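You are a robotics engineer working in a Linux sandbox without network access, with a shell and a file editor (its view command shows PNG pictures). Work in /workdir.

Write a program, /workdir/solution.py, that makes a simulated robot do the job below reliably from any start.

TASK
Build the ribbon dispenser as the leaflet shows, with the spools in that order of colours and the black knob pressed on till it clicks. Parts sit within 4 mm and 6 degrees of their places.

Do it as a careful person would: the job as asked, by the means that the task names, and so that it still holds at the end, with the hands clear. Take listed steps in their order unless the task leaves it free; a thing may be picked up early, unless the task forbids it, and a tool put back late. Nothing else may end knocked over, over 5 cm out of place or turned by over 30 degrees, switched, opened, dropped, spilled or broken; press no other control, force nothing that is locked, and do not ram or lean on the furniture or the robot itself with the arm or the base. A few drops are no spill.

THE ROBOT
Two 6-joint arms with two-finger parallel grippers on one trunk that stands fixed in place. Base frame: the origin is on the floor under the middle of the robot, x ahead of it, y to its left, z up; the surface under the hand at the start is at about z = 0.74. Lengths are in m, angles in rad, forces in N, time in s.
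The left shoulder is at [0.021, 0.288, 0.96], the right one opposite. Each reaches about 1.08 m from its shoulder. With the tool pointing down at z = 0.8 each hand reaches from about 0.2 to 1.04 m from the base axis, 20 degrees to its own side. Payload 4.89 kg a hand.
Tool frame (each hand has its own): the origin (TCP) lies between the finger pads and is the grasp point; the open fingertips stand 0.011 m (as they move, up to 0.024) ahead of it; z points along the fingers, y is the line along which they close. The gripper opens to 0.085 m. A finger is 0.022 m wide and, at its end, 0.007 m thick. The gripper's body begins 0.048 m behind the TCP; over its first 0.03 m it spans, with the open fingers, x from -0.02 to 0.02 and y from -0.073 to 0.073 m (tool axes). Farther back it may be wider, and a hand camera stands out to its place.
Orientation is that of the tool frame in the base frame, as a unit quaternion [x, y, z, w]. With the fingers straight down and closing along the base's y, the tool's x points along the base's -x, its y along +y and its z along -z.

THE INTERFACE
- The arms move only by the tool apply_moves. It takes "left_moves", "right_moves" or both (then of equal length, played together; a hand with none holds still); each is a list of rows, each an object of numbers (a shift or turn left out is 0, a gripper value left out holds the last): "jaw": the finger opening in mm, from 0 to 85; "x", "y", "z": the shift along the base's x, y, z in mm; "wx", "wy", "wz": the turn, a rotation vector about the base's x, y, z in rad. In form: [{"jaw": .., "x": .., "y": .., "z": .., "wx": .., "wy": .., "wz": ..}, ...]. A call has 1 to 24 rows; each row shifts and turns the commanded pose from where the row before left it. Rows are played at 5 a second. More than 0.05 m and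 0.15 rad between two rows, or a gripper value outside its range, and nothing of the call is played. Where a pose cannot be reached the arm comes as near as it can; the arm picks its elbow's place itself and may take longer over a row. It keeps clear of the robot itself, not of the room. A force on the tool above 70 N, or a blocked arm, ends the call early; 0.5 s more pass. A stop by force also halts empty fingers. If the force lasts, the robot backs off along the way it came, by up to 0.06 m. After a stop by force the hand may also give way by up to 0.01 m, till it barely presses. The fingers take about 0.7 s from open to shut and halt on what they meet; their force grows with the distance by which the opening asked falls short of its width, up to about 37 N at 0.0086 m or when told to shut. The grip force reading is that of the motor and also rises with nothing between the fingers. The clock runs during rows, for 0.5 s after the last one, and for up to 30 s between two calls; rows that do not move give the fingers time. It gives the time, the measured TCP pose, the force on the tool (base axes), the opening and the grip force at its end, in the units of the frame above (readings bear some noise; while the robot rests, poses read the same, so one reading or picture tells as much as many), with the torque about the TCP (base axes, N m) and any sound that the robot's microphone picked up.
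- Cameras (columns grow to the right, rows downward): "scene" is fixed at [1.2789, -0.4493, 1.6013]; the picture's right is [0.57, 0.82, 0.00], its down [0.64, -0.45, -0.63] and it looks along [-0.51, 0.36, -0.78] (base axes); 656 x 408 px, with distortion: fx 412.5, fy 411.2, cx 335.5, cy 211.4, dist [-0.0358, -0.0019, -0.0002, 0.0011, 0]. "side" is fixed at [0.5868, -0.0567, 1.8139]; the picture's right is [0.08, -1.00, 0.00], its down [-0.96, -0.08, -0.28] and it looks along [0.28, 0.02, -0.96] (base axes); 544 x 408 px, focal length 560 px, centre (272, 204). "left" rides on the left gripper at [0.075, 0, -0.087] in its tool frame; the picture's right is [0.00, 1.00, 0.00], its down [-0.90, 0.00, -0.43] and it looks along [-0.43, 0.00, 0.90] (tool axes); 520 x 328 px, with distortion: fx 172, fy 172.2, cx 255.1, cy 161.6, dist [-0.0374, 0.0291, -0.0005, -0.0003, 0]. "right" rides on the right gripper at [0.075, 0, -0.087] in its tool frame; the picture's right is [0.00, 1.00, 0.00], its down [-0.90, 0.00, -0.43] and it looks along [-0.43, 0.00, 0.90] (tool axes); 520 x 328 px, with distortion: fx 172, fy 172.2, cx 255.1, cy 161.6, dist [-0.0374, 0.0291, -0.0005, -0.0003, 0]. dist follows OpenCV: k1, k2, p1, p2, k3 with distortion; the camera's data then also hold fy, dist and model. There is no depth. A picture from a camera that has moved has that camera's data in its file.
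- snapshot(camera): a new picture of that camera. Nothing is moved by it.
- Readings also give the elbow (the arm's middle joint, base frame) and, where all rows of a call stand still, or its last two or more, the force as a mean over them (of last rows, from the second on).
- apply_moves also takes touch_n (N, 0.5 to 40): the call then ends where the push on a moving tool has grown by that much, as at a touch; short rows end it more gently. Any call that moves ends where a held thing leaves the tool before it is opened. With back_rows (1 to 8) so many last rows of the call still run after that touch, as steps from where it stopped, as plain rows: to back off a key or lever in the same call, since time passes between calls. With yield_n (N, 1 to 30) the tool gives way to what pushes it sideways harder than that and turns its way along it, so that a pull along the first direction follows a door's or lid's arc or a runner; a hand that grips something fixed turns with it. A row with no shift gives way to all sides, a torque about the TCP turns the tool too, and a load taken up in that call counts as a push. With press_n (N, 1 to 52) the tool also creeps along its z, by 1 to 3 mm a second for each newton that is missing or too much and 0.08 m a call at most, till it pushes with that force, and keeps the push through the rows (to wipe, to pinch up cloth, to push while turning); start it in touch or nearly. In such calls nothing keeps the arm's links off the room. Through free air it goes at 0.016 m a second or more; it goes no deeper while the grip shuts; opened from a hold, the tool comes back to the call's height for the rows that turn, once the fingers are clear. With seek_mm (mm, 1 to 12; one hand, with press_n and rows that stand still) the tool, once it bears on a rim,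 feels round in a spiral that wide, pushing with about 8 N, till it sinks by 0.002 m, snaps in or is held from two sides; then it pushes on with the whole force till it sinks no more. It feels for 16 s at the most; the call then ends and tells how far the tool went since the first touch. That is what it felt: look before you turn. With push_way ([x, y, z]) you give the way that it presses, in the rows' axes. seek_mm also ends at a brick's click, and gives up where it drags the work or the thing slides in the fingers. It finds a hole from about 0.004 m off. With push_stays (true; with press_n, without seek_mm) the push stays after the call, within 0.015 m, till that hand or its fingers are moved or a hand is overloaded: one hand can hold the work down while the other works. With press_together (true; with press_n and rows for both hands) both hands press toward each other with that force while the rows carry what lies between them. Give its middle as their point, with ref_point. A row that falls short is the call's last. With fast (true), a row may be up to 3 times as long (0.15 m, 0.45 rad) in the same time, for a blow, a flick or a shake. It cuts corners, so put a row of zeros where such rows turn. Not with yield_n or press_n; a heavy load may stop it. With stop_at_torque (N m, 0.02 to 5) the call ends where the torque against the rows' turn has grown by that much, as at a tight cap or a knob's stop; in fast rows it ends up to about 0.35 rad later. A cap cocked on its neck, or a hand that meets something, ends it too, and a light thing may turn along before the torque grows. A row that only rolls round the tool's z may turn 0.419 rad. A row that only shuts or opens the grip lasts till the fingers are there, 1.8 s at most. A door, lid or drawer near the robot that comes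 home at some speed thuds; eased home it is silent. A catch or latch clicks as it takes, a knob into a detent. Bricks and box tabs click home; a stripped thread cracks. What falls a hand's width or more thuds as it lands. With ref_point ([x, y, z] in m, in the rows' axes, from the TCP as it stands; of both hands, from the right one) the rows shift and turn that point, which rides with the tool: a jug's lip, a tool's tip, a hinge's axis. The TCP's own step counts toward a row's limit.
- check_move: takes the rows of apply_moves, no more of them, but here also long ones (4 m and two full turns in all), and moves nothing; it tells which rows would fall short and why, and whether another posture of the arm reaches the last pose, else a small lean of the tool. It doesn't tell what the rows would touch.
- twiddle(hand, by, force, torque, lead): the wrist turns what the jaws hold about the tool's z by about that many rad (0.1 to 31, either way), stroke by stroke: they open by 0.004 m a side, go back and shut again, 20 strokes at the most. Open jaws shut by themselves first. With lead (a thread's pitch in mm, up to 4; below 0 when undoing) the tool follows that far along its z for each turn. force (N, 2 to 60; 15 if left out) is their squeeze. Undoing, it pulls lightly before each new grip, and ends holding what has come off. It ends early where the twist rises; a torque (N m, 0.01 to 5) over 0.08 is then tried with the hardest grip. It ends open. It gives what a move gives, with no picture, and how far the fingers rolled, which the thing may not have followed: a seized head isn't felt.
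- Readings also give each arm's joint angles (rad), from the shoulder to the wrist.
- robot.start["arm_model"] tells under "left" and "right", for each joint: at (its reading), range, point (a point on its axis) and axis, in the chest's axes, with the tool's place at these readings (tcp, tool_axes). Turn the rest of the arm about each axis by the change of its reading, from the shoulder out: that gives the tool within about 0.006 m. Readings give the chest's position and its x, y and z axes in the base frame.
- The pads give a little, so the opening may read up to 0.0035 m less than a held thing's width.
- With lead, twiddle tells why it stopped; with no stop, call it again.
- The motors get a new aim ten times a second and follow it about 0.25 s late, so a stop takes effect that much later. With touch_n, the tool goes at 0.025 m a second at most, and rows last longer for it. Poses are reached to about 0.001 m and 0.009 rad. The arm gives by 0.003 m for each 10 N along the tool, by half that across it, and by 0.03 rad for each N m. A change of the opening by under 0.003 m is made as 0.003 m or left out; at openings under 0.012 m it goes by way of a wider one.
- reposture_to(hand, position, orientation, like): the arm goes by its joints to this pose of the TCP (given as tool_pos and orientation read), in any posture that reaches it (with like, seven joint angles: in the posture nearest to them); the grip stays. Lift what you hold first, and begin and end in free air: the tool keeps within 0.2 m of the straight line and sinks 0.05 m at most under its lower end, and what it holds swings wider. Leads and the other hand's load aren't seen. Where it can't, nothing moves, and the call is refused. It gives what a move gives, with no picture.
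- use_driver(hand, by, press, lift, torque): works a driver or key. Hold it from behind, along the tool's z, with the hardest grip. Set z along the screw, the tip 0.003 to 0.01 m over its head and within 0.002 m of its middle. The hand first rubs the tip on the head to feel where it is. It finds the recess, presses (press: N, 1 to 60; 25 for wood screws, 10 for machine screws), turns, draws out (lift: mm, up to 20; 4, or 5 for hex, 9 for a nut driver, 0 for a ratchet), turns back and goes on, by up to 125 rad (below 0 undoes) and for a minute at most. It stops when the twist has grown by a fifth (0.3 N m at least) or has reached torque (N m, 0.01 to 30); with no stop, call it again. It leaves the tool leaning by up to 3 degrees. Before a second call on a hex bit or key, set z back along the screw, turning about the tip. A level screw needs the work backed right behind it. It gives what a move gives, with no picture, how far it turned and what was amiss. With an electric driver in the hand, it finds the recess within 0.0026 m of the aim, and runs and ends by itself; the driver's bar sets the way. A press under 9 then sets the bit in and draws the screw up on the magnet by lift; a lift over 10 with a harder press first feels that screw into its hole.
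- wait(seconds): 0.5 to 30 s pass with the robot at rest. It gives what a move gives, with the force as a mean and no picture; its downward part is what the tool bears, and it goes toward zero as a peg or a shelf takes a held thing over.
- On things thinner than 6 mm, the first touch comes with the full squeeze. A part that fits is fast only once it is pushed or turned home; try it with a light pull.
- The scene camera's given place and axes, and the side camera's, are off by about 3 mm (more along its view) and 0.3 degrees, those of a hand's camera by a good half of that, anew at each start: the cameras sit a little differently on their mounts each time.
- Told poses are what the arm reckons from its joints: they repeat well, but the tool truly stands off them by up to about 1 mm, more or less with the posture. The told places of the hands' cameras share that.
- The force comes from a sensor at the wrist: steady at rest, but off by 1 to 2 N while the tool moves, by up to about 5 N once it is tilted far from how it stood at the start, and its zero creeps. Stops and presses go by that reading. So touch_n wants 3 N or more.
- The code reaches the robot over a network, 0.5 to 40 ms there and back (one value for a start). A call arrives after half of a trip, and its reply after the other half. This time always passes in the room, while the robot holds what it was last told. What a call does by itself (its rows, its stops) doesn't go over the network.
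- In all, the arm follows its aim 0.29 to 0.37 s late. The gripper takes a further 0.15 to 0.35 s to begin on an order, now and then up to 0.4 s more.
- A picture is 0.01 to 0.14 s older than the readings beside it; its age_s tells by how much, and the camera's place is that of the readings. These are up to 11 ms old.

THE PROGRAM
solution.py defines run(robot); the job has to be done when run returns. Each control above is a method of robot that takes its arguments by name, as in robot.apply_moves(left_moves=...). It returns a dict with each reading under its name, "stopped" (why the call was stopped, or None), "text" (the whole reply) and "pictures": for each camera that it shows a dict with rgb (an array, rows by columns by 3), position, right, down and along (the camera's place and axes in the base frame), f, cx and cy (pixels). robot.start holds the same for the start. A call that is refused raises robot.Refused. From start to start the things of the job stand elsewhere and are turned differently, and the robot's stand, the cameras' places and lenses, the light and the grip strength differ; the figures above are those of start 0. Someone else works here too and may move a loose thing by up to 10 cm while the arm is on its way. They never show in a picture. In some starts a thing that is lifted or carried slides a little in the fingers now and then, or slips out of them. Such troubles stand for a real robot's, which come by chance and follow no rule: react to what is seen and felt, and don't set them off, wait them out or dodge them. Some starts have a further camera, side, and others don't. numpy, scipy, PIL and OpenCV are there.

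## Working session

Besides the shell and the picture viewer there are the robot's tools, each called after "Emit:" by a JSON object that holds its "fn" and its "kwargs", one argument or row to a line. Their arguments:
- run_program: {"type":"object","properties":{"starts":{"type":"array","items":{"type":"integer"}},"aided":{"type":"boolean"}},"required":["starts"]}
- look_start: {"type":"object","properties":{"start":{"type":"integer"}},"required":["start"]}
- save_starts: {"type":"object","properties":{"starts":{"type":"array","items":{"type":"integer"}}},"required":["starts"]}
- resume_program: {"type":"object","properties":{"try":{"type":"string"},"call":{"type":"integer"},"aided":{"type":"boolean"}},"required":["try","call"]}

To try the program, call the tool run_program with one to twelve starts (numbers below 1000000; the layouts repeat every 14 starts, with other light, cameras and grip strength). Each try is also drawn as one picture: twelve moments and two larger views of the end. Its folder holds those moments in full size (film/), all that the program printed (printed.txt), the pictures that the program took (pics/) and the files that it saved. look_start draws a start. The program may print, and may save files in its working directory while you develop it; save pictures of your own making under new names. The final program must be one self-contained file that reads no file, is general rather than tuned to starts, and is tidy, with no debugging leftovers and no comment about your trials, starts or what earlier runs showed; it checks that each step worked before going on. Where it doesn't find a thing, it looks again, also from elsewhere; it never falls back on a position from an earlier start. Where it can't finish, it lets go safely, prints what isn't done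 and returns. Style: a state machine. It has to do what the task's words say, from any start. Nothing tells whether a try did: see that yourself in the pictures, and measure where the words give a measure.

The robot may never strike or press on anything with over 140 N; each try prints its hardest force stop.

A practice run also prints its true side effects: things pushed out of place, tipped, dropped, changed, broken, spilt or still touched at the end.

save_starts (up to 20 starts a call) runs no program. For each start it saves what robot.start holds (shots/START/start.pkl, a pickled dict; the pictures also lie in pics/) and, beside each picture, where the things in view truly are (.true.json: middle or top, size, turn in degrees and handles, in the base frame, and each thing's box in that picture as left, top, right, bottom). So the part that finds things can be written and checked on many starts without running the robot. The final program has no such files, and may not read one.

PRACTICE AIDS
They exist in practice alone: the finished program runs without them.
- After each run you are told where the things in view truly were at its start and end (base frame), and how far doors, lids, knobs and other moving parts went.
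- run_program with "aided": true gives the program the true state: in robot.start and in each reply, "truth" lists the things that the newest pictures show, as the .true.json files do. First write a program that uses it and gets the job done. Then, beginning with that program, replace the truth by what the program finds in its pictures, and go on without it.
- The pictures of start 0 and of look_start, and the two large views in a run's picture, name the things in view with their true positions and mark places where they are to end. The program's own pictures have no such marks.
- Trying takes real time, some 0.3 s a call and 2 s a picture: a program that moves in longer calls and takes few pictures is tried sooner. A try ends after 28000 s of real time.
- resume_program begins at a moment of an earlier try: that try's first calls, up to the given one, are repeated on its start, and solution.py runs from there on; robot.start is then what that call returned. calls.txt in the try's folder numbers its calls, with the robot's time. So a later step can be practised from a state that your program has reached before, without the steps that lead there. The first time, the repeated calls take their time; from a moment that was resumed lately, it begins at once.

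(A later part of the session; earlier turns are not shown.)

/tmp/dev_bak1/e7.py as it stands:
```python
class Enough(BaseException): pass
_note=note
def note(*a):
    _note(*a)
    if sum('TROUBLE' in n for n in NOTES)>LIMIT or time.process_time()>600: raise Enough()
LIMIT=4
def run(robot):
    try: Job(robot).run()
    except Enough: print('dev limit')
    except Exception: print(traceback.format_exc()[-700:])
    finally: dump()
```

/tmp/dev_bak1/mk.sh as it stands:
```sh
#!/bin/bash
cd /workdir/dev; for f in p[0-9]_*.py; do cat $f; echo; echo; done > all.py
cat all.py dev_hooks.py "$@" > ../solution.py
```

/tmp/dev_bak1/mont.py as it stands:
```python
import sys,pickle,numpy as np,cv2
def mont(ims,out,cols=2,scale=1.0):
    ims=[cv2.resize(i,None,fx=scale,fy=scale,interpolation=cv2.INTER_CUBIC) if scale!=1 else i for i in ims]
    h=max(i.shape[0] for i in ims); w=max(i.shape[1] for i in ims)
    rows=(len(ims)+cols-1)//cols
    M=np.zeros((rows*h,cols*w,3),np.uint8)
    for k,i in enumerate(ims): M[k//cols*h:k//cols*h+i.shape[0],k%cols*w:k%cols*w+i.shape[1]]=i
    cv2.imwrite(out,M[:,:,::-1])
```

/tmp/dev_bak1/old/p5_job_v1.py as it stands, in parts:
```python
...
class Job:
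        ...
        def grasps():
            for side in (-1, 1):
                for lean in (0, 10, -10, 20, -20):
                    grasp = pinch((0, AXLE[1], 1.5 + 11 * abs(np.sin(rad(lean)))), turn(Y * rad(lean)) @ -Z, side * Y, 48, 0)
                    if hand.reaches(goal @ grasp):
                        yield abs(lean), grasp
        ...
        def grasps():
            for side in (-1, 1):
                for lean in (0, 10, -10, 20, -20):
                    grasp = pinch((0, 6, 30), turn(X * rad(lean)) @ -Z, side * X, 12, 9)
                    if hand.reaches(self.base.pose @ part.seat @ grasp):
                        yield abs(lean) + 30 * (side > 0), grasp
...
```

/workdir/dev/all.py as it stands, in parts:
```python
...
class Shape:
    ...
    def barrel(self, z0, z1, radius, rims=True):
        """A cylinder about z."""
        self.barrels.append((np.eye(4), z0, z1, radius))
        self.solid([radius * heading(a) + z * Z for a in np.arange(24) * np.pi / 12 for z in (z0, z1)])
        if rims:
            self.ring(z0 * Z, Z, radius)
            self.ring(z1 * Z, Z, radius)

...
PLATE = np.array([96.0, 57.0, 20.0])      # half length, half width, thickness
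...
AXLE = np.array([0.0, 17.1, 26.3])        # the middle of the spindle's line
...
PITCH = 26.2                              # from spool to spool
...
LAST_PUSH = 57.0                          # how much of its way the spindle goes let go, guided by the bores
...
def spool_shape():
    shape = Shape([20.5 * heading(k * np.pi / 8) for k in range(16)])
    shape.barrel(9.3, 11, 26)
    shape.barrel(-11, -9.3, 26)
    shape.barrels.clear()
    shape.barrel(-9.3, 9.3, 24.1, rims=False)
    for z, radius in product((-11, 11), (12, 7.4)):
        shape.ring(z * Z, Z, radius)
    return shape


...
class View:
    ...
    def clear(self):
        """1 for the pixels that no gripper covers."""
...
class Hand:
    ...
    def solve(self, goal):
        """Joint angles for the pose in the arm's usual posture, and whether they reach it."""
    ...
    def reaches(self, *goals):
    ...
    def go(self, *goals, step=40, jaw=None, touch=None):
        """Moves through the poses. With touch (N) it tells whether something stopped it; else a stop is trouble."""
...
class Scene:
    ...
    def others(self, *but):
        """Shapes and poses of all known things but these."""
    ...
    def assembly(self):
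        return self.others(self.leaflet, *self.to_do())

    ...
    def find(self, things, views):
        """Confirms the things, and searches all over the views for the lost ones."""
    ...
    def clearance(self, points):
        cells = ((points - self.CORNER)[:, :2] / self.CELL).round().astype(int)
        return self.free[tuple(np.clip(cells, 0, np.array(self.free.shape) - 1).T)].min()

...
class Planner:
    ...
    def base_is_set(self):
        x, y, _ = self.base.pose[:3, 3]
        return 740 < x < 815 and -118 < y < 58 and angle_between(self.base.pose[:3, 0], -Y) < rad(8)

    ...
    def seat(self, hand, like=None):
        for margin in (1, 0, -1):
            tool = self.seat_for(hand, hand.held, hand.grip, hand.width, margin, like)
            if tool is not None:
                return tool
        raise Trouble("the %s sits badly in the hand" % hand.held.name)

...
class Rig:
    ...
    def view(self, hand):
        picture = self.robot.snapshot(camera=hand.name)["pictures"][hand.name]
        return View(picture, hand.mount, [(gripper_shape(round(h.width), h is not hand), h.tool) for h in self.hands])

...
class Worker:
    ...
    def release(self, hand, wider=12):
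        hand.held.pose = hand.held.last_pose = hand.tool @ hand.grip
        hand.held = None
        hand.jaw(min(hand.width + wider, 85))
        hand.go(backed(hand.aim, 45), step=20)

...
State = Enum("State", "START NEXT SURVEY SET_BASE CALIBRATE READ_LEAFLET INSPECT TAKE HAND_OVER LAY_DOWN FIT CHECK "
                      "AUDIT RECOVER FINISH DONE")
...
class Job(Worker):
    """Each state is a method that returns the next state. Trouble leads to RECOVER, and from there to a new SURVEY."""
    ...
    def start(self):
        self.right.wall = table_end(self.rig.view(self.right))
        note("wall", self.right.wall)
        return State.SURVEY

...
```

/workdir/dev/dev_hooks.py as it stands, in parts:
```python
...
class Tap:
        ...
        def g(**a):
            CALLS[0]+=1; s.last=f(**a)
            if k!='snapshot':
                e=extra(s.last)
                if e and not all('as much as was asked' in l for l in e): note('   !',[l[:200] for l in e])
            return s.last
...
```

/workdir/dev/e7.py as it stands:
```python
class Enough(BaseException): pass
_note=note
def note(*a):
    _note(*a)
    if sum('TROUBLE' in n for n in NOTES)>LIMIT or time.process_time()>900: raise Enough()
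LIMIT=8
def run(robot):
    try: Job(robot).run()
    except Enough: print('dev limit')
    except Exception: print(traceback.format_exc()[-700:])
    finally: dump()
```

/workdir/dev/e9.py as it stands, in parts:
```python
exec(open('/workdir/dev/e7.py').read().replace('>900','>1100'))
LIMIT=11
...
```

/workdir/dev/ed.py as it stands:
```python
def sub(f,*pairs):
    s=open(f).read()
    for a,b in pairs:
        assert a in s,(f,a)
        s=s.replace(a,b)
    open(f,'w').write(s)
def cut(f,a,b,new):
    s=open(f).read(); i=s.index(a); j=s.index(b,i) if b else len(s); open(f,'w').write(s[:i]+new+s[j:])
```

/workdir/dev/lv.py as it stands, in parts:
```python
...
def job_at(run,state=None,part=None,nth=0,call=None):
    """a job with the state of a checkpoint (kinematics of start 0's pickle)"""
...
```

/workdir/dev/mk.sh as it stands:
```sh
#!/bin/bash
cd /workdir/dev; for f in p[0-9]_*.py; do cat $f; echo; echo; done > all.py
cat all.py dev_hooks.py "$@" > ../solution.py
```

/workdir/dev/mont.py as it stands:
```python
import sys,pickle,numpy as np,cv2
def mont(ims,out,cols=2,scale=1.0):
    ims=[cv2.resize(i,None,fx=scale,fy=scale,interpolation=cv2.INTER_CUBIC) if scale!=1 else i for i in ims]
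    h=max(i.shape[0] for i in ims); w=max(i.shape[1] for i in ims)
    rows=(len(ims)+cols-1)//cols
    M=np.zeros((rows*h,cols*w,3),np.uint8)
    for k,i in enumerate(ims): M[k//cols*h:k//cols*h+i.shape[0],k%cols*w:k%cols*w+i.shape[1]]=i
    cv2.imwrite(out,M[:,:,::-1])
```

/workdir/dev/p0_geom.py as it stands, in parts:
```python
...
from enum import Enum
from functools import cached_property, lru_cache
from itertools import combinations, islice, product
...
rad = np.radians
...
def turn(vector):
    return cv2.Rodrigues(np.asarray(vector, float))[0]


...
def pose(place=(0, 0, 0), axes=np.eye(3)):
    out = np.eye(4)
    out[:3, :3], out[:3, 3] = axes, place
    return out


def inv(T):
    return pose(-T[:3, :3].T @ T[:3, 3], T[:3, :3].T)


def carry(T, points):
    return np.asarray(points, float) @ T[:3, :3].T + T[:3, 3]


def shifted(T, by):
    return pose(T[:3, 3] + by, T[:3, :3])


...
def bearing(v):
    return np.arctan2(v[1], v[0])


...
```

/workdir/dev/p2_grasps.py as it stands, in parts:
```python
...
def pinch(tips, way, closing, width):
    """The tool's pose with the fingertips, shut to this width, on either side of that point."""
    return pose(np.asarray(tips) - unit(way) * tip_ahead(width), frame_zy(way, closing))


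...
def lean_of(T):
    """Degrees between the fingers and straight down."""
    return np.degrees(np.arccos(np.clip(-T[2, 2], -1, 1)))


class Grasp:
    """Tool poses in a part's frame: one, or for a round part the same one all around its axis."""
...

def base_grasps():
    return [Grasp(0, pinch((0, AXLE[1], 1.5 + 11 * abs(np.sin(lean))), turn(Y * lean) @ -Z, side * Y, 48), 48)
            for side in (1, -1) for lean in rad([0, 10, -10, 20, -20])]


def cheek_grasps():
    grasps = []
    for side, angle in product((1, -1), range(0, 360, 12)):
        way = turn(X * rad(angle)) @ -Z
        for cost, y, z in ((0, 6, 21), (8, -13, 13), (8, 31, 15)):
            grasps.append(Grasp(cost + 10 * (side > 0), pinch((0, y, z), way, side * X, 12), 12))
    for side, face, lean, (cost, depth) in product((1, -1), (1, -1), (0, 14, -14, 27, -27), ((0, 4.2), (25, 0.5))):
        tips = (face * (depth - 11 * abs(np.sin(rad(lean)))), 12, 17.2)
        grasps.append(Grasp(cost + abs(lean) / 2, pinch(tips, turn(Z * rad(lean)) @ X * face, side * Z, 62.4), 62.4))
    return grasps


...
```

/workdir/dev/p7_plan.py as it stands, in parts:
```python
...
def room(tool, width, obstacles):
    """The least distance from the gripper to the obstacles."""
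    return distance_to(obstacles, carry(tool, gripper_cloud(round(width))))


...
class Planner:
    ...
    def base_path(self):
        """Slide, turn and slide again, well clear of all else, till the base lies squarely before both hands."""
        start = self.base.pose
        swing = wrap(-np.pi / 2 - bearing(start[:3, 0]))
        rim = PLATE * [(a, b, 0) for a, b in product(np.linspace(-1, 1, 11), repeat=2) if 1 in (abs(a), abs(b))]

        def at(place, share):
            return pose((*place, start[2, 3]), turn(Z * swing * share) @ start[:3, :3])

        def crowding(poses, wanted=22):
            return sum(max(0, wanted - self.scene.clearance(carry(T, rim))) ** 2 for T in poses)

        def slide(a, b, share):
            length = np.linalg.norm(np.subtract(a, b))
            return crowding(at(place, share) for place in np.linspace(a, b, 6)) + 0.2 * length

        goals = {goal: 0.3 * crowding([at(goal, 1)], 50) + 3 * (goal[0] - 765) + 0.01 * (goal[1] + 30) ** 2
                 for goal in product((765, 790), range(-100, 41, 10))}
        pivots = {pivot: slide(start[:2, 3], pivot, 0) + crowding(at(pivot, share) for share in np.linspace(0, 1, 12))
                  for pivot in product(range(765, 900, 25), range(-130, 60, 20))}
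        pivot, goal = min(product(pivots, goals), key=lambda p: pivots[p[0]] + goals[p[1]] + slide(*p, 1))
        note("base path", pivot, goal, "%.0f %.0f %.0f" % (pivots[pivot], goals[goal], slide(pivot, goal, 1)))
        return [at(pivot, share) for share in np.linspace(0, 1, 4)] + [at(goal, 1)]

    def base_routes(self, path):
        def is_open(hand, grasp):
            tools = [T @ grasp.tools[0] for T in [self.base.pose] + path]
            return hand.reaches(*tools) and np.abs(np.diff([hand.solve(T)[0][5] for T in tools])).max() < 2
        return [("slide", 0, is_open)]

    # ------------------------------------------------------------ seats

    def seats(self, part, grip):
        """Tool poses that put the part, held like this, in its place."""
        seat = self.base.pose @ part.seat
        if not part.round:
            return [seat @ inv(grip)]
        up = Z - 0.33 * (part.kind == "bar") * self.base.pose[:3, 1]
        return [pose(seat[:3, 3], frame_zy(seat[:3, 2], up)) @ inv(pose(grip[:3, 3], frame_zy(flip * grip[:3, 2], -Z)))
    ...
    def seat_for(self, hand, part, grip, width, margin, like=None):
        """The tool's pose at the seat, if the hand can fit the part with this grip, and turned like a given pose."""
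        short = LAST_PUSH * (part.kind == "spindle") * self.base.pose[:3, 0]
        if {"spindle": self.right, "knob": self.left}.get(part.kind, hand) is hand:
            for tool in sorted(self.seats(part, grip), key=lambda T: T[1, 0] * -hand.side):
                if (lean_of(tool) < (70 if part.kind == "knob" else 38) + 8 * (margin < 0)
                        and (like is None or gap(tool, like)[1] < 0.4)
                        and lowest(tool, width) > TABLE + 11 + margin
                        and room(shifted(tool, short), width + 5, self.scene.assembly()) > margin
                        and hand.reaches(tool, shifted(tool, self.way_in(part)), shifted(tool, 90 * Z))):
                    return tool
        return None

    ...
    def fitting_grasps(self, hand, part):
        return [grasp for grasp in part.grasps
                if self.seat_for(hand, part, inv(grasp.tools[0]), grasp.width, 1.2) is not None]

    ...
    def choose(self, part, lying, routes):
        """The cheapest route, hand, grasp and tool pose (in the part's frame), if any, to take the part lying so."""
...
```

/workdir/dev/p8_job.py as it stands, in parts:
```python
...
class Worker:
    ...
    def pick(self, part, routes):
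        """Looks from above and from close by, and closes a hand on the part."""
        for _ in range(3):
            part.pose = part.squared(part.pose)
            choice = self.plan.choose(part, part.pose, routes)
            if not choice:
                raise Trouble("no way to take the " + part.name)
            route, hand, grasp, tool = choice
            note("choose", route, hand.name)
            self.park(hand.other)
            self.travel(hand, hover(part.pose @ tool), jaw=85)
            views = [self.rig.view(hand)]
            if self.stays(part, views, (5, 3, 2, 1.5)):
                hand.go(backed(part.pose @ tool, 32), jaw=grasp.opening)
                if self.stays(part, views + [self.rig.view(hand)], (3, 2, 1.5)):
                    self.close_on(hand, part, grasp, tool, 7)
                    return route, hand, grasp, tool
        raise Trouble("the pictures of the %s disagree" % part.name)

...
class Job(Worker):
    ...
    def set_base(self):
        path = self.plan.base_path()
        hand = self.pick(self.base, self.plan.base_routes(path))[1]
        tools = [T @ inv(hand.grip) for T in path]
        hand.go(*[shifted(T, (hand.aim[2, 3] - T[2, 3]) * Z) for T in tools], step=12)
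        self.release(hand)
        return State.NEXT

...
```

View /tmp/m.png

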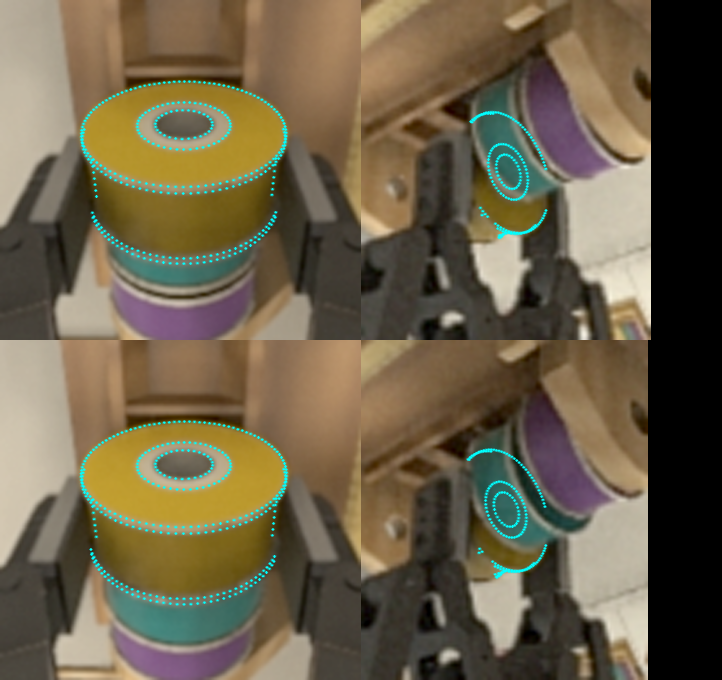

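```bash
cd /workdir/dev; cat > /tmp/ed5.py <<'E'
from ed import *
cut('p2_grasps.py','def base_grasps():','def cheek_grasps','''def base_grasps():
    """Over the cradle's rails, or over its two middle dividers."""
    holds = [(0, 0, Y, 48), (8, 40, Y, 48), (8, -40, Y, 48), (15, 0, X, PITCH + 3)]
    return [Grasp(cost, pinch((x, AXLE[1], 1.5 + 11 * abs(np.sin(lean))), turn(closing * lean) @ -Z, side * closing, width),
                  width)
            for (cost, x, closing, width), side, lean in product(holds, (1, -1), rad(range(-40, 41, 10)))]


''')
sub('p2_grasps.py',('''    return [Grasp(cost, pinch((x, AXLE[1], 1.5 + 11 * abs(np.sin(lean))), turn(closing * lean) @ -Z, side * closing, width),
                  width)
            for (cost, x, closing, width), side, lean in product(holds, (1, -1), rad(range(-40, 41, 10)))]
''','''    grasps = []
    for (cost, x, closing, width), side, lean in product(holds, (1, -1), rad(range(-40, 41, 10))):
        tips = (x, AXLE[1], 1.5 + 11 * abs(np.sin(lean)))
        grasps.append(Grasp(cost, pinch(tips, turn(closing * lean) @ -Z, side * closing, width), width))
    return grasps
'''))
cut('p7_plan.py','    def base_routes(self, path):','    # ------------------------------------------------------------ seats','''    def base_routes(self, path):
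        """The whole path with one grasp, or else its first part."""
        def is_open(hand, grasp, way):
            tools = [T @ grasp.tools[0] for T in [self.base.pose] + way]
            return hand.reaches(*tools) and np.abs(np.diff([hand.solve(T)[0][5] for T in tools])).max() < 2
        return [(way, cost, partial(is_open, way=way)) for way, cost in ((path, 0), (path[:5], 40), (path[:1], 60))]

''')
sub('p7_plan.py',("for share in np.linspace(0, 1, 4)] + [at(goal, 1)]","for share in np.linspace(0, 1, 9)] + [at(goal, 1)]"),
('''                        and room(shifted(tool, short), width + 5, self.scene.assembly()) > margin
''','''                        and all(room(shifted(tool, short), width + more, assembly) > margin for more in (5, -4))
'''),
('''        short = LAST_PUSH * (part.kind == "spindle") * self.base.pose[:3, 0]
''','''        short, assembly = LAST_PUSH * (part.kind == "spindle") * self.base.pose[:3, 0], self.scene.assembly()
'''))
sub('p0_geom.py',("import cached_property, lru_cache","import cached_property, lru_cache, partial"))
sub('p8_job.py',('''        path = self.plan.base_path()
        hand = self.pick(self.base, self.plan.base_routes(path))[1]
''','''        path, hand, *_ = self.pick(self.base, self.plan.base_routes(self.plan.base_path()))
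'''),('note("choose", route, hand.name)','note("choose", len(route) if part is self.base else route, hand.name)'))
E
PYTHONPATH=. ./py /tmp/ed5.py; ./mk.sh e7.py; cat > t30.py <<'E'
from lv import *
import time
rng=np.random.default_rng(0); res=Counter(); worst=0
for run in ('019_start61','019_start56','019_start41','019_start59'):
    job=job_at(run,'SET_BASE',nth=0); p=job.plan; b=job.base; s=job.scene; T0=b.pose.copy()
    rim=PLATE*[(a,c,0) for a,c in product(np.linspace(-1,1,7),repeat=2)]
    n=0
    while n<14:
        b.pose=pose((rng.uniform(880,1010) if n<11 else rng.uniform(670,740),rng.uniform(-170,130),758),turn(Z*rng.uniform(-3.14,3.14)))
        if carry(inv(s.leaflet.pose),carry(b.pose,rim))[:,1].max()>-3: continue
        n+=1; t=time.process_time(); path=p.base_path(); c=p.choose(b,b.pose,p.base_routes(path)); worst=max(worst,time.process_time()-t)
        k=None if not c else (len(c[0]),round(c[2].width),round(lean_of(b.pose@c[3])))
        res[k]+=1
        if not c: print('none',run,b.pose[:2,3],round(np.degrees(bearing(b.pose[:3,0]))))
print(sorted(res.items(),key=str),worst)
job=job_at('019_start56','FIT',part=6); h=job.right; g=h.grip.copy()
print([len(job.plan.fitting_grasps(hh,job.scene.spools[2])) for hh in job.hands])
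for d in range(-8,9,1):
    h.grip=g@pose(d*Z); r=[m for m in (1,0,-1) if job.plan.seat_for(h,h.held,h.grip,51.2,m) is not None]; print(d,r[:1],end='; ')
E
./py t30.py
```

```text
[((10, 29, 10), 5), ((10, 29, 20), 1), ((10, 48, 0), 25), ((10, 48, 10), 15), ((10, 48, 20), 4), ((10, 48, 30), 4), ((5, 48, 10), 2)] 2.3221890200000033
[8, 12]
-8 [1]; -7 [1]; -6 [1]; -5 [1]; -4 [1]; -3 [1]; -2 [1]; -1 [1]; 0 [1]; 1 [1]; 2 [1]; 3 [1]; 4 [1]; 5 [1]; 6 [1]; 7 [1]; 8 [1]; 
```

```bash
cd /workdir/dev; cat > t31.py <<'E'
from lv import *
for part in (4,6,8):
  job=job_at('019_start56','FIT',part=part); h=job.right; g=h.grip.copy(); like=job.plan.seat(h)
  for d in range(-8,9,1):
    h.grip=g@pose(d*Z); r=[m for m in (1,0,-1) if job.plan.seat_for(h,h.held,h.grip,51.2,m,like) is not None]; print(d,r[:1],end='; ')
  print()
job=job_at('019_start59','FIT',part=2); s=job.scene
for p in s.parts:
    s.others(); print(p.name,[len(job.plan.fitting_grasps(hh,p)) for hh in job.hands],end='; '); p.fitted=True
E
./py t31.py; git -C /workdir status >/dev/null 2>&1; sed 's/for more in (5, -4)/for more in (5,)/' all.py > /tmp/all_old.py; sed "s#^from lv import \*#from lv import *\nimport lv; exec(open('/tmp/all_old.py').read(),lv.__dict__)#" t31.py > /tmp/t31o.py; echo; PYTHONPATH=. ./py /tmp/t31o.py | tail -1
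```

```text
-8 []; -7 []; -6 []; -5 []; -4 []; -3 [-1]; -2 [0]; -1 [1]; 0 [1]; 1 [1]; 2 [1]; 3 [1]; 4 [1]; 5 [1]; 6 [1]; 7 [1]; 8 [1]; 
-8 [-1]; -7 [-1]; -6 [-1]; -5 [-1]; -4 [-1]; -3 [0]; -2 [1]; -1 [1]; 0 [1]; 1 [1]; 2 [1]; 3 [1]; 4 [1]; 5 [1]; 6 [1]; 7 [1]; 8 [1]; 
-8 []; -7 []; -6 []; -5 []; -4 []; -3 [-1]; -2 [0]; -1 [1]; 0 [1]; 1 [0]; 2 [-1]; 3 [-1]; 4 [-1]; 5 [-1]; 6 [-1]; 7 [-1]; 8 [-1]; 
left cheek [28, 30]; right cheek [18, 17]; spool 1 [12, 12]; spool 2 [8, 12]; spool 3 [8, 12]; spool 4 [0, 12]; spool 5 [0, 4]; spindle [0, 8]; knob [16, 0]; guide bar [12, 12]; Traceback (most recent call last):
  File "/tmp/t31o.py", line 1, in <module>
    from lv import *
  File "/workdir/dev/lv.py", line 4, in <module>
    exec(open('/workdir/dev/all.py').read())
    ~~~~^^^^^^^^^^^^^^^^^^^^^^^^^^^^^^^^^^^^
  File "<string>", line 13, in <module>
ModuleNotFoundError: No module named 'cv2'
```

```bash
cd /workdir/dev; cat > /tmp/ed6.py <<'E'
from ed import *
sub('p1_parts.py',('''    shape.barrels.clear()
    shape.barrel(-9.3, 9.3, 24.1, rims=False)
''','''    shape.barrel(-11, 11, 24.1, rims=False)
    shape.barrels = [(np.eye(4), -9.3, 9.3, 24.1)]      # only the ribbon between the flanges shows a contour
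'''))
sub('p7_plan.py',("for more in (5, -4))","for more in (5, -8))"))
E
PYTHONPATH=. ./py /tmp/ed6.py; ./mk.sh e7.py; ./py t31.py; echo; sed 's/for more in (5, -8)/for more in (5,)/' all.py > /tmp/all_old.py; sed "s#/workdir/dev/all.py#/tmp/all_old.py#" lv.py > lvo.py; sed 's/from lv /from lvo /' t31.py > t31o.py; ./py t31o.py | tail -1
```

```text
-8 []; -7 []; -6 []; -5 []; -4 []; -3 [-1]; -2 [0]; -1 [1]; 0 [1]; 1 [1]; 2 [1]; 3 [1]; 4 [1]; 5 [1]; 6 [1]; 7 [1]; 8 [1]; 
-8 []; -7 []; -6 []; -5 []; -4 [-1]; -3 [0]; -2 [1]; -1 [1]; 0 [1]; 1 [1]; 2 [1]; 3 [1]; 4 [1]; 5 [1]; 6 [1]; 7 [1]; 8 [1]; 
-8 []; -7 []; -6 []; -5 []; -4 []; -3 [-1]; -2 [0]; -1 [1]; 0 [1]; 1 [0]; 2 [-1]; 3 []; 4 []; 5 []; 6 []; 7 []; 8 []; 
left cheek [28, 30]; right cheek [18, 17]; spool 1 [12, 12]; spool 2 [8, 12]; spool 3 [8, 12]; spool 4 [0, 12]; spool 5 [0, 4]; spindle [0, 8]; knob [16, 0]; guide bar [12, 12]; 
left cheek [28, 30]; right cheek [18, 17]; spool 1 [12, 12]; spool 2 [12, 12]; spool 3 [12, 12]; spool 4 [4, 12]; spool 5 [4, 8]; spindle [0, 8]; knob [16, 0]; guide bar [12, 12]; 
```

```bash
cd /workdir/dev; cat > /tmp/ed7.py <<'E'
from ed import *
sub('p7_plan.py',('''                        and all(room(shifted(tool, short), width + more, assembly) > margin for more in (5, -8))
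''','''                        and room(shifted(tool, short), width + 5, assembly) > margin
                        and room(shifted(tool, short), width - 8, assembly) > -1      # nor would they pinch a neighbour
'''))
E
PYTHONPATH=. ./py /tmp/ed7.py; ./mk.sh e7.py; ./py t31.py; echo; awk 'length>120 && $0 !~ /^ *note\(/' all.py
```

```text
-8 []; -7 []; -6 []; -5 []; -4 []; -3 [-1]; -2 [0]; -1 [1]; 0 [1]; 1 [1]; 2 [1]; 3 [1]; 4 [1]; 5 [1]; 6 [1]; 7 [1]; 8 [1]; 
-8 []; -7 []; -6 []; -5 []; -4 [1]; -3 [1]; -2 [1]; -1 [1]; 0 [1]; 1 [1]; 2 [1]; 3 [1]; 4 [1]; 5 [1]; 6 [1]; 7 [1]; 8 [1]; 
-8 []; -7 []; -6 []; -5 []; -4 []; -3 [-1]; -2 [0]; -1 [1]; 0 [1]; 1 [1]; 2 [1]; 3 []; 4 []; 5 []; 6 []; 7 []; 8 []; 
left cheek [28, 30]; right cheek [18, 17]; spool 1 [12, 12]; spool 2 [8, 12]; spool 3 [8, 12]; spool 4 [0, 12]; spool 5 [0, 4]; spindle [0, 8]; knob [16, 0]; guide bar [12, 12]; 
```

```bash
cd /workdir/dev; cat > e10.py <<'E'
exec(open('/workdir/dev/e7.py').read())
ROUND=[0]; _next=Job.next
def next_(s):
    if s.base.pose is None or not s.plan.base_is_set(): return _next(s)
    if ROUND[0]==4: return State.FINISH
    rng=np.random.default_rng(int(s.rig.robot.start['pictures']['scene']['rgb'].sum())+ROUND[0]); ROUND[0]+=1
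    rim=PLATE*[(a,b,0) for a,b in product(np.linspace(-1,1,9),repeat=2)]; B=s.base.pose; best=None
    for k in range(400):
        sw=rng.uniform(-1.6,1.6)*(rng.random()<.7); to=np.array([rng.uniform(900,1000),rng.uniform(-140,80),B[2,3]])
        path=[pose(B[:3,3]+(to-B[:3,3])*min(1,a*.8+.0),turn(Z*sw*a)@B[:3,:3]) for a in np.linspace(0.1,1,9)]+[pose(to,turn(Z*sw)@B[:3,:3])]
        if min(s.scene.clearance(carry(T,rim)) for T in path)<8 or carry(inv(s.scene.leaflet.pose),carry(path[-1],rim))[:,1].max()>-8: continue
        r=s.plan.base_routes(path)[:1]
        if s.plan.choose(s.base,B,r): best=r; break
    if not best: return State.NEXT
    path,hand,*_=s.pick(s.base,best)
    hand.go(*[shifted(T,(hand.aim[2,3]-T[2,3])*Z) for T in [T@inv(hand.grip) for T in path]],step=12); s.release(hand)
    note('PUT',s.base.pose[:3,3],'%.0f'%np.degrees(bearing(s.base.pose[:3,0])))
    return State.SURVEY
Job.next=next_
_survey=Job.survey
def survey_(s):
    r=_survey(s)
    if ROUND[0]: s.scene.find([s.base],[s.rig.view(s.right)]*0 or []) if 0 else None
    return r
Job.survey=survey_
E
./mk.sh e10.py
```

```text
(no output)
```

Emit:
{"fn": "run_program", "kwargs": {
  "starts": [56,59,61,62,65],
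  "aided": true
}}

```text
start 56: the program ran to its end; ended at 283 s after 183 calls; force stops 0; side effects: none; picture: runs/020_start56/film.png
truly, at the start (base frame, m): dispenser base middle [0.86, -0.036, 0.755], turned -37.0 degrees; purple satin spool middle [0.796, 0.323, 0.757], turned -57.0 degrees; teal satin spool middle [0.852, 0.141, 0.757], turned -79.0 degrees; yellow satin spool middle [0.888, 0.361, 0.757], turned 167.0 degrees; pink satin spool middle [0.76, 0.208, 0.755], turned 63.0 degrees; red satin spool middle [0.909, 0.23, 0.757], turned -5.0 degrees; beech cheek middle [0.915, -0.232, 0.777], turned -90.0 degrees; beech cheek middle [0.915, -0.292, 0.777], turned -90.0 degrees; spindle middle [0.834, -0.312, 0.76], turned 0.0 degrees; brass guide bar middle [0.78, -0.312, 0.76], turned 180.0 degrees; end knob middle [0.965, -0.426, 0.756], turned 131.0 degrees; frame board middle [0.865, -0.317, 0.749], turned -90.0 degrees; spool board middle [0.852, 0.253, 0.743], turned -90.0 degrees
truly, at the end (base frame, m): dispenser base middle [0.768, -0.03, 0.755], turned -90.0 degrees; purple satin spool middle [0.796, 0.323, 0.757], turned -57.0 degrees; teal satin spool middle [0.852, 0.141, 0.757], turned -79.0 degrees; yellow satin spool middle [0.888, 0.361, 0.757], turned 167.0 degrees; pink satin spool middle [0.76, 0.208, 0.755], turned 63.0 degrees; red satin spool middle [0.909, 0.23, 0.757], turned -5.0 degrees; beech cheek middle [0.915, -0.232, 0.777], turned -90.0 degrees; beech cheek middle [0.915, -0.292, 0.777], turned -90.0 degrees; spindle middle [0.834, -0.312, 0.76], turned 0.0 degrees; brass guide bar middle [0.78, -0.312, 0.76], turned 180.0 degrees; end knob middle [0.965, -0.426, 0.756],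 turned 131.0 degrees
Not fitted: left cheek, right cheek, spool 1, spool 2, spool 3, spool 4, spool 5, spindle, knob, guide bar (None).

start 59: the program ran to its end; ended at 107 s after 66 calls; force stops 0; side effects: none; picture: runs/020_start59/film.png
truly, at the start (base frame, m): dispenser base middle [0.837, -0.081, 0.755], turned 156.0 degrees; purple satin spool middle [0.76, 0.245, 0.757], turned -90.0 degrees; teal satin spool middle [0.822, 0.061, 0.755], turned 13.0 degrees; yellow satin spool middle [0.844, 0.287, 0.757], turned -90.0 degrees; pink satin spool middle [0.711, 0.101, 0.756], turned 125.0 degrees; red satin spool middle [0.844, 0.203, 0.757], turned -90.0 degrees; beech cheek middle [0.823, -0.288, 0.777], turned -80.0 degrees; beech cheek middle [0.834, -0.347, 0.777], turned -80.0 degrees; spindle middle [0.757, -0.381, 0.76], turned 10.0 degrees; brass guide bar middle [0.704, -0.39, 0.76], turned -170.0 degrees; end knob middle [0.984, -0.451, 0.75], turned -69.0 degrees; spool board middle [0.802, 0.203, 0.743], turned -90.0 degrees; frame board middle [0.789, -0.38, 0.749], turned -80.0 degrees
truly, at the end (base frame, m): dispenser base middle [0.764, -0.1, 0.755], turned -90.0 degrees; purple satin spool middle [0.76, 0.245, 0.757], turned -90.0 degrees; teal satin spool middle [0.822, 0.061, 0.755], turned 13.0 degrees; yellow satin spool middle [0.844, 0.287, 0.757], turned -90.0 degrees; pink satin spool middle [0.711, 0.101, 0.756], turned 125.0 degrees; red satin spool middle [0.844, 0.203, 0.757], turned -90.0 degrees; beech cheek middle [0.823, -0.288, 0.777], turned -80.0 degrees; beech cheek middle [0.834, -0.347, 0.777], turned -80.0 degrees; spindle middle [0.757, -0.381, 0.76], turned 10.0 degrees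; brass guide bar middle [0.704, -0.39, 0.76], turned -170.0 degrees; end knob middle [0.984, -0.451, 0.75], turned -69.0 degrees
Not fitted: left cheek, right cheek, spool 1, spool 2, spool 3, spool 4, spool 5, spindle, knob, guide bar (None).

start 61: the program ran to its end; ended at 349 s after 211 calls; force stops 0; side effects: none; picture: runs/020_start61/film.png
truly, at the start (base frame, m): dispenser base middle [0.838, 0.03, 0.755], turned -107.0 degrees; purple satin spool middle [0.804, 0.399, 0.757], turned -67.0 degrees; teal satin spool middle [0.894, 0.219, 0.757], turned -90.0 degrees; yellow satin spool middle [0.901, 0.379, 0.757], turned 8.0 degrees; pink satin spool middle [0.777, 0.187, 0.757], turned 3.0 degrees; red satin spool middle [0.983, 0.296, 0.751], turned -11.0 degrees; beech cheek middle [0.884, -0.177, 0.777], turned -91.0 degrees; beech cheek middle [0.883, -0.237, 0.777], turned -91.0 degrees; spindle middle [0.802, -0.255, 0.76], turned -1.0 degrees; brass guide bar middle [0.748, -0.254, 0.76], turned 179.0 degrees; end knob middle [1.025, -0.294, 0.75], turned -156.0 degrees; frame board middle [0.833, -0.261, 0.749], turned -91.0 degrees
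truly, at the end (base frame, m): dispenser base middle [0.768, 0.01, 0.755], turned -90.0 degrees; purple satin spool middle [0.804, 0.399, 0.757], turned -67.0 degrees; teal satin spool middle [0.894, 0.219, 0.757], turned -90.0 degrees; yellow satin spool middle [0.901, 0.379, 0.757], turned 8.0 degrees; pink satin spool middle [0.777, 0.187, 0.757], turned 3.0 degrees; red satin spool middle [0.983, 0.296, 0.751], turned -11.0 degrees; beech cheek middle [0.884, -0.177, 0.777], turned -91.0 degrees; beech cheek middle [0.883, -0.237, 0.777], turned -91.0 degrees; spindle middle [0.802, -0.255, 0.76], turned -1.0 degrees; brass guide bar middle [0.748, -0.254, 0.76], turned 179.0 degrees; end knob middle [1.025, -0.294, 0.75], turned -156.0 degrees
163/18 TROUBLE the base is not where it was
Not fitted: left cheek, right cheek, spool 1, spool 2, spool 3, spool 4, spool 5, spindle, knob, guide bar (the base is not where it was).

start 62: the program ran to its end; ended at 304 s after 188 calls; force stops 0; side effects: none; picture: runs/020_start62/film.png
truly, at the start (base frame, m): dispenser base middle [0.887, -0.028, 0.755], turned -30.0 degrees; purple satin spool middle [0.815, 0.358, 0.757], turned -118.0 degrees; teal satin spool middle [0.896, 0.151, 0.754], turned -92.0 degrees; yellow satin spool middle [0.899, 0.379, 0.757], turned -87.0 degrees; pink satin spool middle [0.8, 0.145, 0.754], turned 27.0 degrees; red satin spool middle [0.952, 0.299, 0.755], turned 167.0 degrees; beech cheek middle [0.913, -0.189, 0.777], turned -87.0 degrees; beech cheek middle [0.916, -0.249, 0.777], turned -87.0 degrees; spindle middle [0.836, -0.273, 0.76], turned 3.0 degrees; brass guide bar middle [0.782, -0.275, 0.76], turned -177.0 degrees; end knob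 middle [0.72, -0.26, 0.75], turned 65.0 degrees; frame board middle [0.867, -0.276, 0.749], turned -87.0 degrees; spool board middle [0.86, 0.293, 0.743], turned -87.0 degrees
truly, at the end (base frame, m): dispenser base middle [0.767, -0.02, 0.755], turned -90.0 degrees; purple satin spool middle [0.815, 0.358, 0.757], turned -118.0 degrees; teal satin spool middle [0.896, 0.151, 0.754], turned -92.0 degrees; yellow satin spool middle [0.899, 0.379, 0.757], turned -87.0 degrees; pink satin spool middle [0.8, 0.145, 0.754], turned 27.0 degrees; red satin spool middle [0.952, 0.299, 0.755], turned 167.0 degrees; beech cheek middle [0.913, -0.189, 0.777], turned -87.0 degrees; beech cheek middle [0.916, -0.249, 0.777], turned -87.0 degrees; spindle middle [0.836, -0.273, 0.76], turned 3.0 degrees; brass guide bar middle [0.782, -0.275, 0.76], turned -177.0 degrees; end knob middle [0.72, -0.26, 0.75], turned 65.0 degrees
Not fitted: left cheek, right cheek, spool 1, spool 2, spool 3, spool 4, spool 5, spindle, knob, guide bar (None).

start 65: the program ran to its end; ended at 308 s after 188 calls; force stops 0; side effects: none; picture: runs/020_start65/film.png
truly, at the start (base frame, m): dispenser base middle [0.905, -0.067, 0.755], turned -25.0 degrees; purple satin spool middle [0.825, 0.303, 0.757], turned 30.0 degrees; teal satin spool middle [0.818, 0.207, 0.757], turned 45.0 degrees; yellow satin spool middle [0.93, 0.368, 0.757], turned 149.0 degrees; pink satin spool middle [0.768, 0.08, 0.751], turned -169.0 degrees; red satin spool middle [0.954, 0.267, 0.754], turned -176.0 degrees; beech cheek middle [0.904, -0.234, 0.777], turned -94.0 degrees; beech cheek middle [0.899, -0.294, 0.777], turned -94.0 degrees; spindle middle [0.817, -0.308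, 0.76], turned -4.0 degrees; brass guide bar middle [0.763, -0.304, 0.76], turned 176.0 degrees; end knob middle [1.042, -0.305, 0.75], turned -82.0 degrees; frame board middle [0.848, -0.315, 0.749], turned -94.0 degrees; spool board middle [0.852, 0.253, 0.743], turned -90.0 degrees
truly, at the end (base frame, m): dispenser base middle [0.763, -0.069, 0.755], turned -90.0 degrees; purple satin spool middle [0.825, 0.303, 0.757], turned 30.0 degrees; teal satin spool middle [0.818, 0.207, 0.757], turned 45.0 degrees; yellow satin spool middle [0.93, 0.368, 0.757], turned 149.0 degrees; pink satin spool middle [0.768, 0.08, 0.751], turned -169.0 degrees; red satin spool middle [0.954, 0.267, 0.754], turned -176.0 degrees; beech cheek middle [0.904, -0.234, 0.777], turned -94.0 degrees; beech cheek middle [0.899, -0.294, 0.777], turned -94.0 degrees; spindle middle [0.817, -0.308, 0.76], turned -4.0 degrees; brass guide bar middle [0.763, -0.304, 0.76], turned 176.0 degrees; end knob middle [1.042, -0.305, 0.75], turned -82.0 degrees
Not fitted: left cheek, right cheek, spool 1, spool 2, spool 3, spool 4, spool 5, spindle, knob, guide bar (None).
```

```bash
cd /workdir; ls dev; ls runs | tail -30; cat dev/final.sh dev/mk.sh
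```

```text
all.py
base.py
bench.py
dev_hooks.py
e1.py
e10.py
e2.py
e3.py
e4.py
e5.py
e6.py
e7.py
e8.py
e9.py
ed.py
final.sh
lv.py
lvo.py
mk.sh
mkck.py
models_dev.py
mont.py
old
p0_geom.py
p1_parts.py
p2_grasps.py
p3_vision.py
p4_hand.py
p5_find.py
p6_scene.py
p7_plan.py
p8_job.py
py
replay.py
sim_plan.py
t1.py
t10.py
t11.py
t12.py
t13.py
t14.py
t15.py
t16.py
t17.py
t18.py
t19.py
t2.py
t20.py
t21.py
t22.py
t23.py
t24.py
t25.py
t26.py
t27.py
t28.py
t29.py
t3.py
t30.py
t31.py
t31o.py
t4.py
t5.py
t6.py
t7.py
t8.py
t9.py
tf.py
vt.py
xb.py
017_start40
018_start41
018_start42
018_start43
018_start44
018_start45
018_start46
018_start47
018_start48
018_start49
018_start50
018_start51
018_start52
019_start41
019_start49
019_start50
019_start53
019_start54
019_start55
019_start56
019_start57
019_start58
019_start59
019_start60
019_start61
020_start56
020_start59
020_start61
020_start62
020_start65
#!/bin/bash
# builds the clean solution.py
cd /workdir/dev; ./mk.sh e7.py
python3 - <<'P'
import re
s=open('/workdir/dev/all.py').read()
s=''.join(l for l in s.splitlines(True) if not re.match(r'\s*(note\(|self\.views=views)',l)).rstrip()+'\n'
assert 'note(' not in s
compile(s,'solution','exec')
open('/workdir/solution.py','w').write(s)
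P
wc /workdir/solution.py
#!/bin/bash
cd /workdir/dev; for f in p[0-9]_*.py; do cat $f; echo; echo; done > all.py
cat all.py dev_hooks.py "$@" > ../solution.py
```

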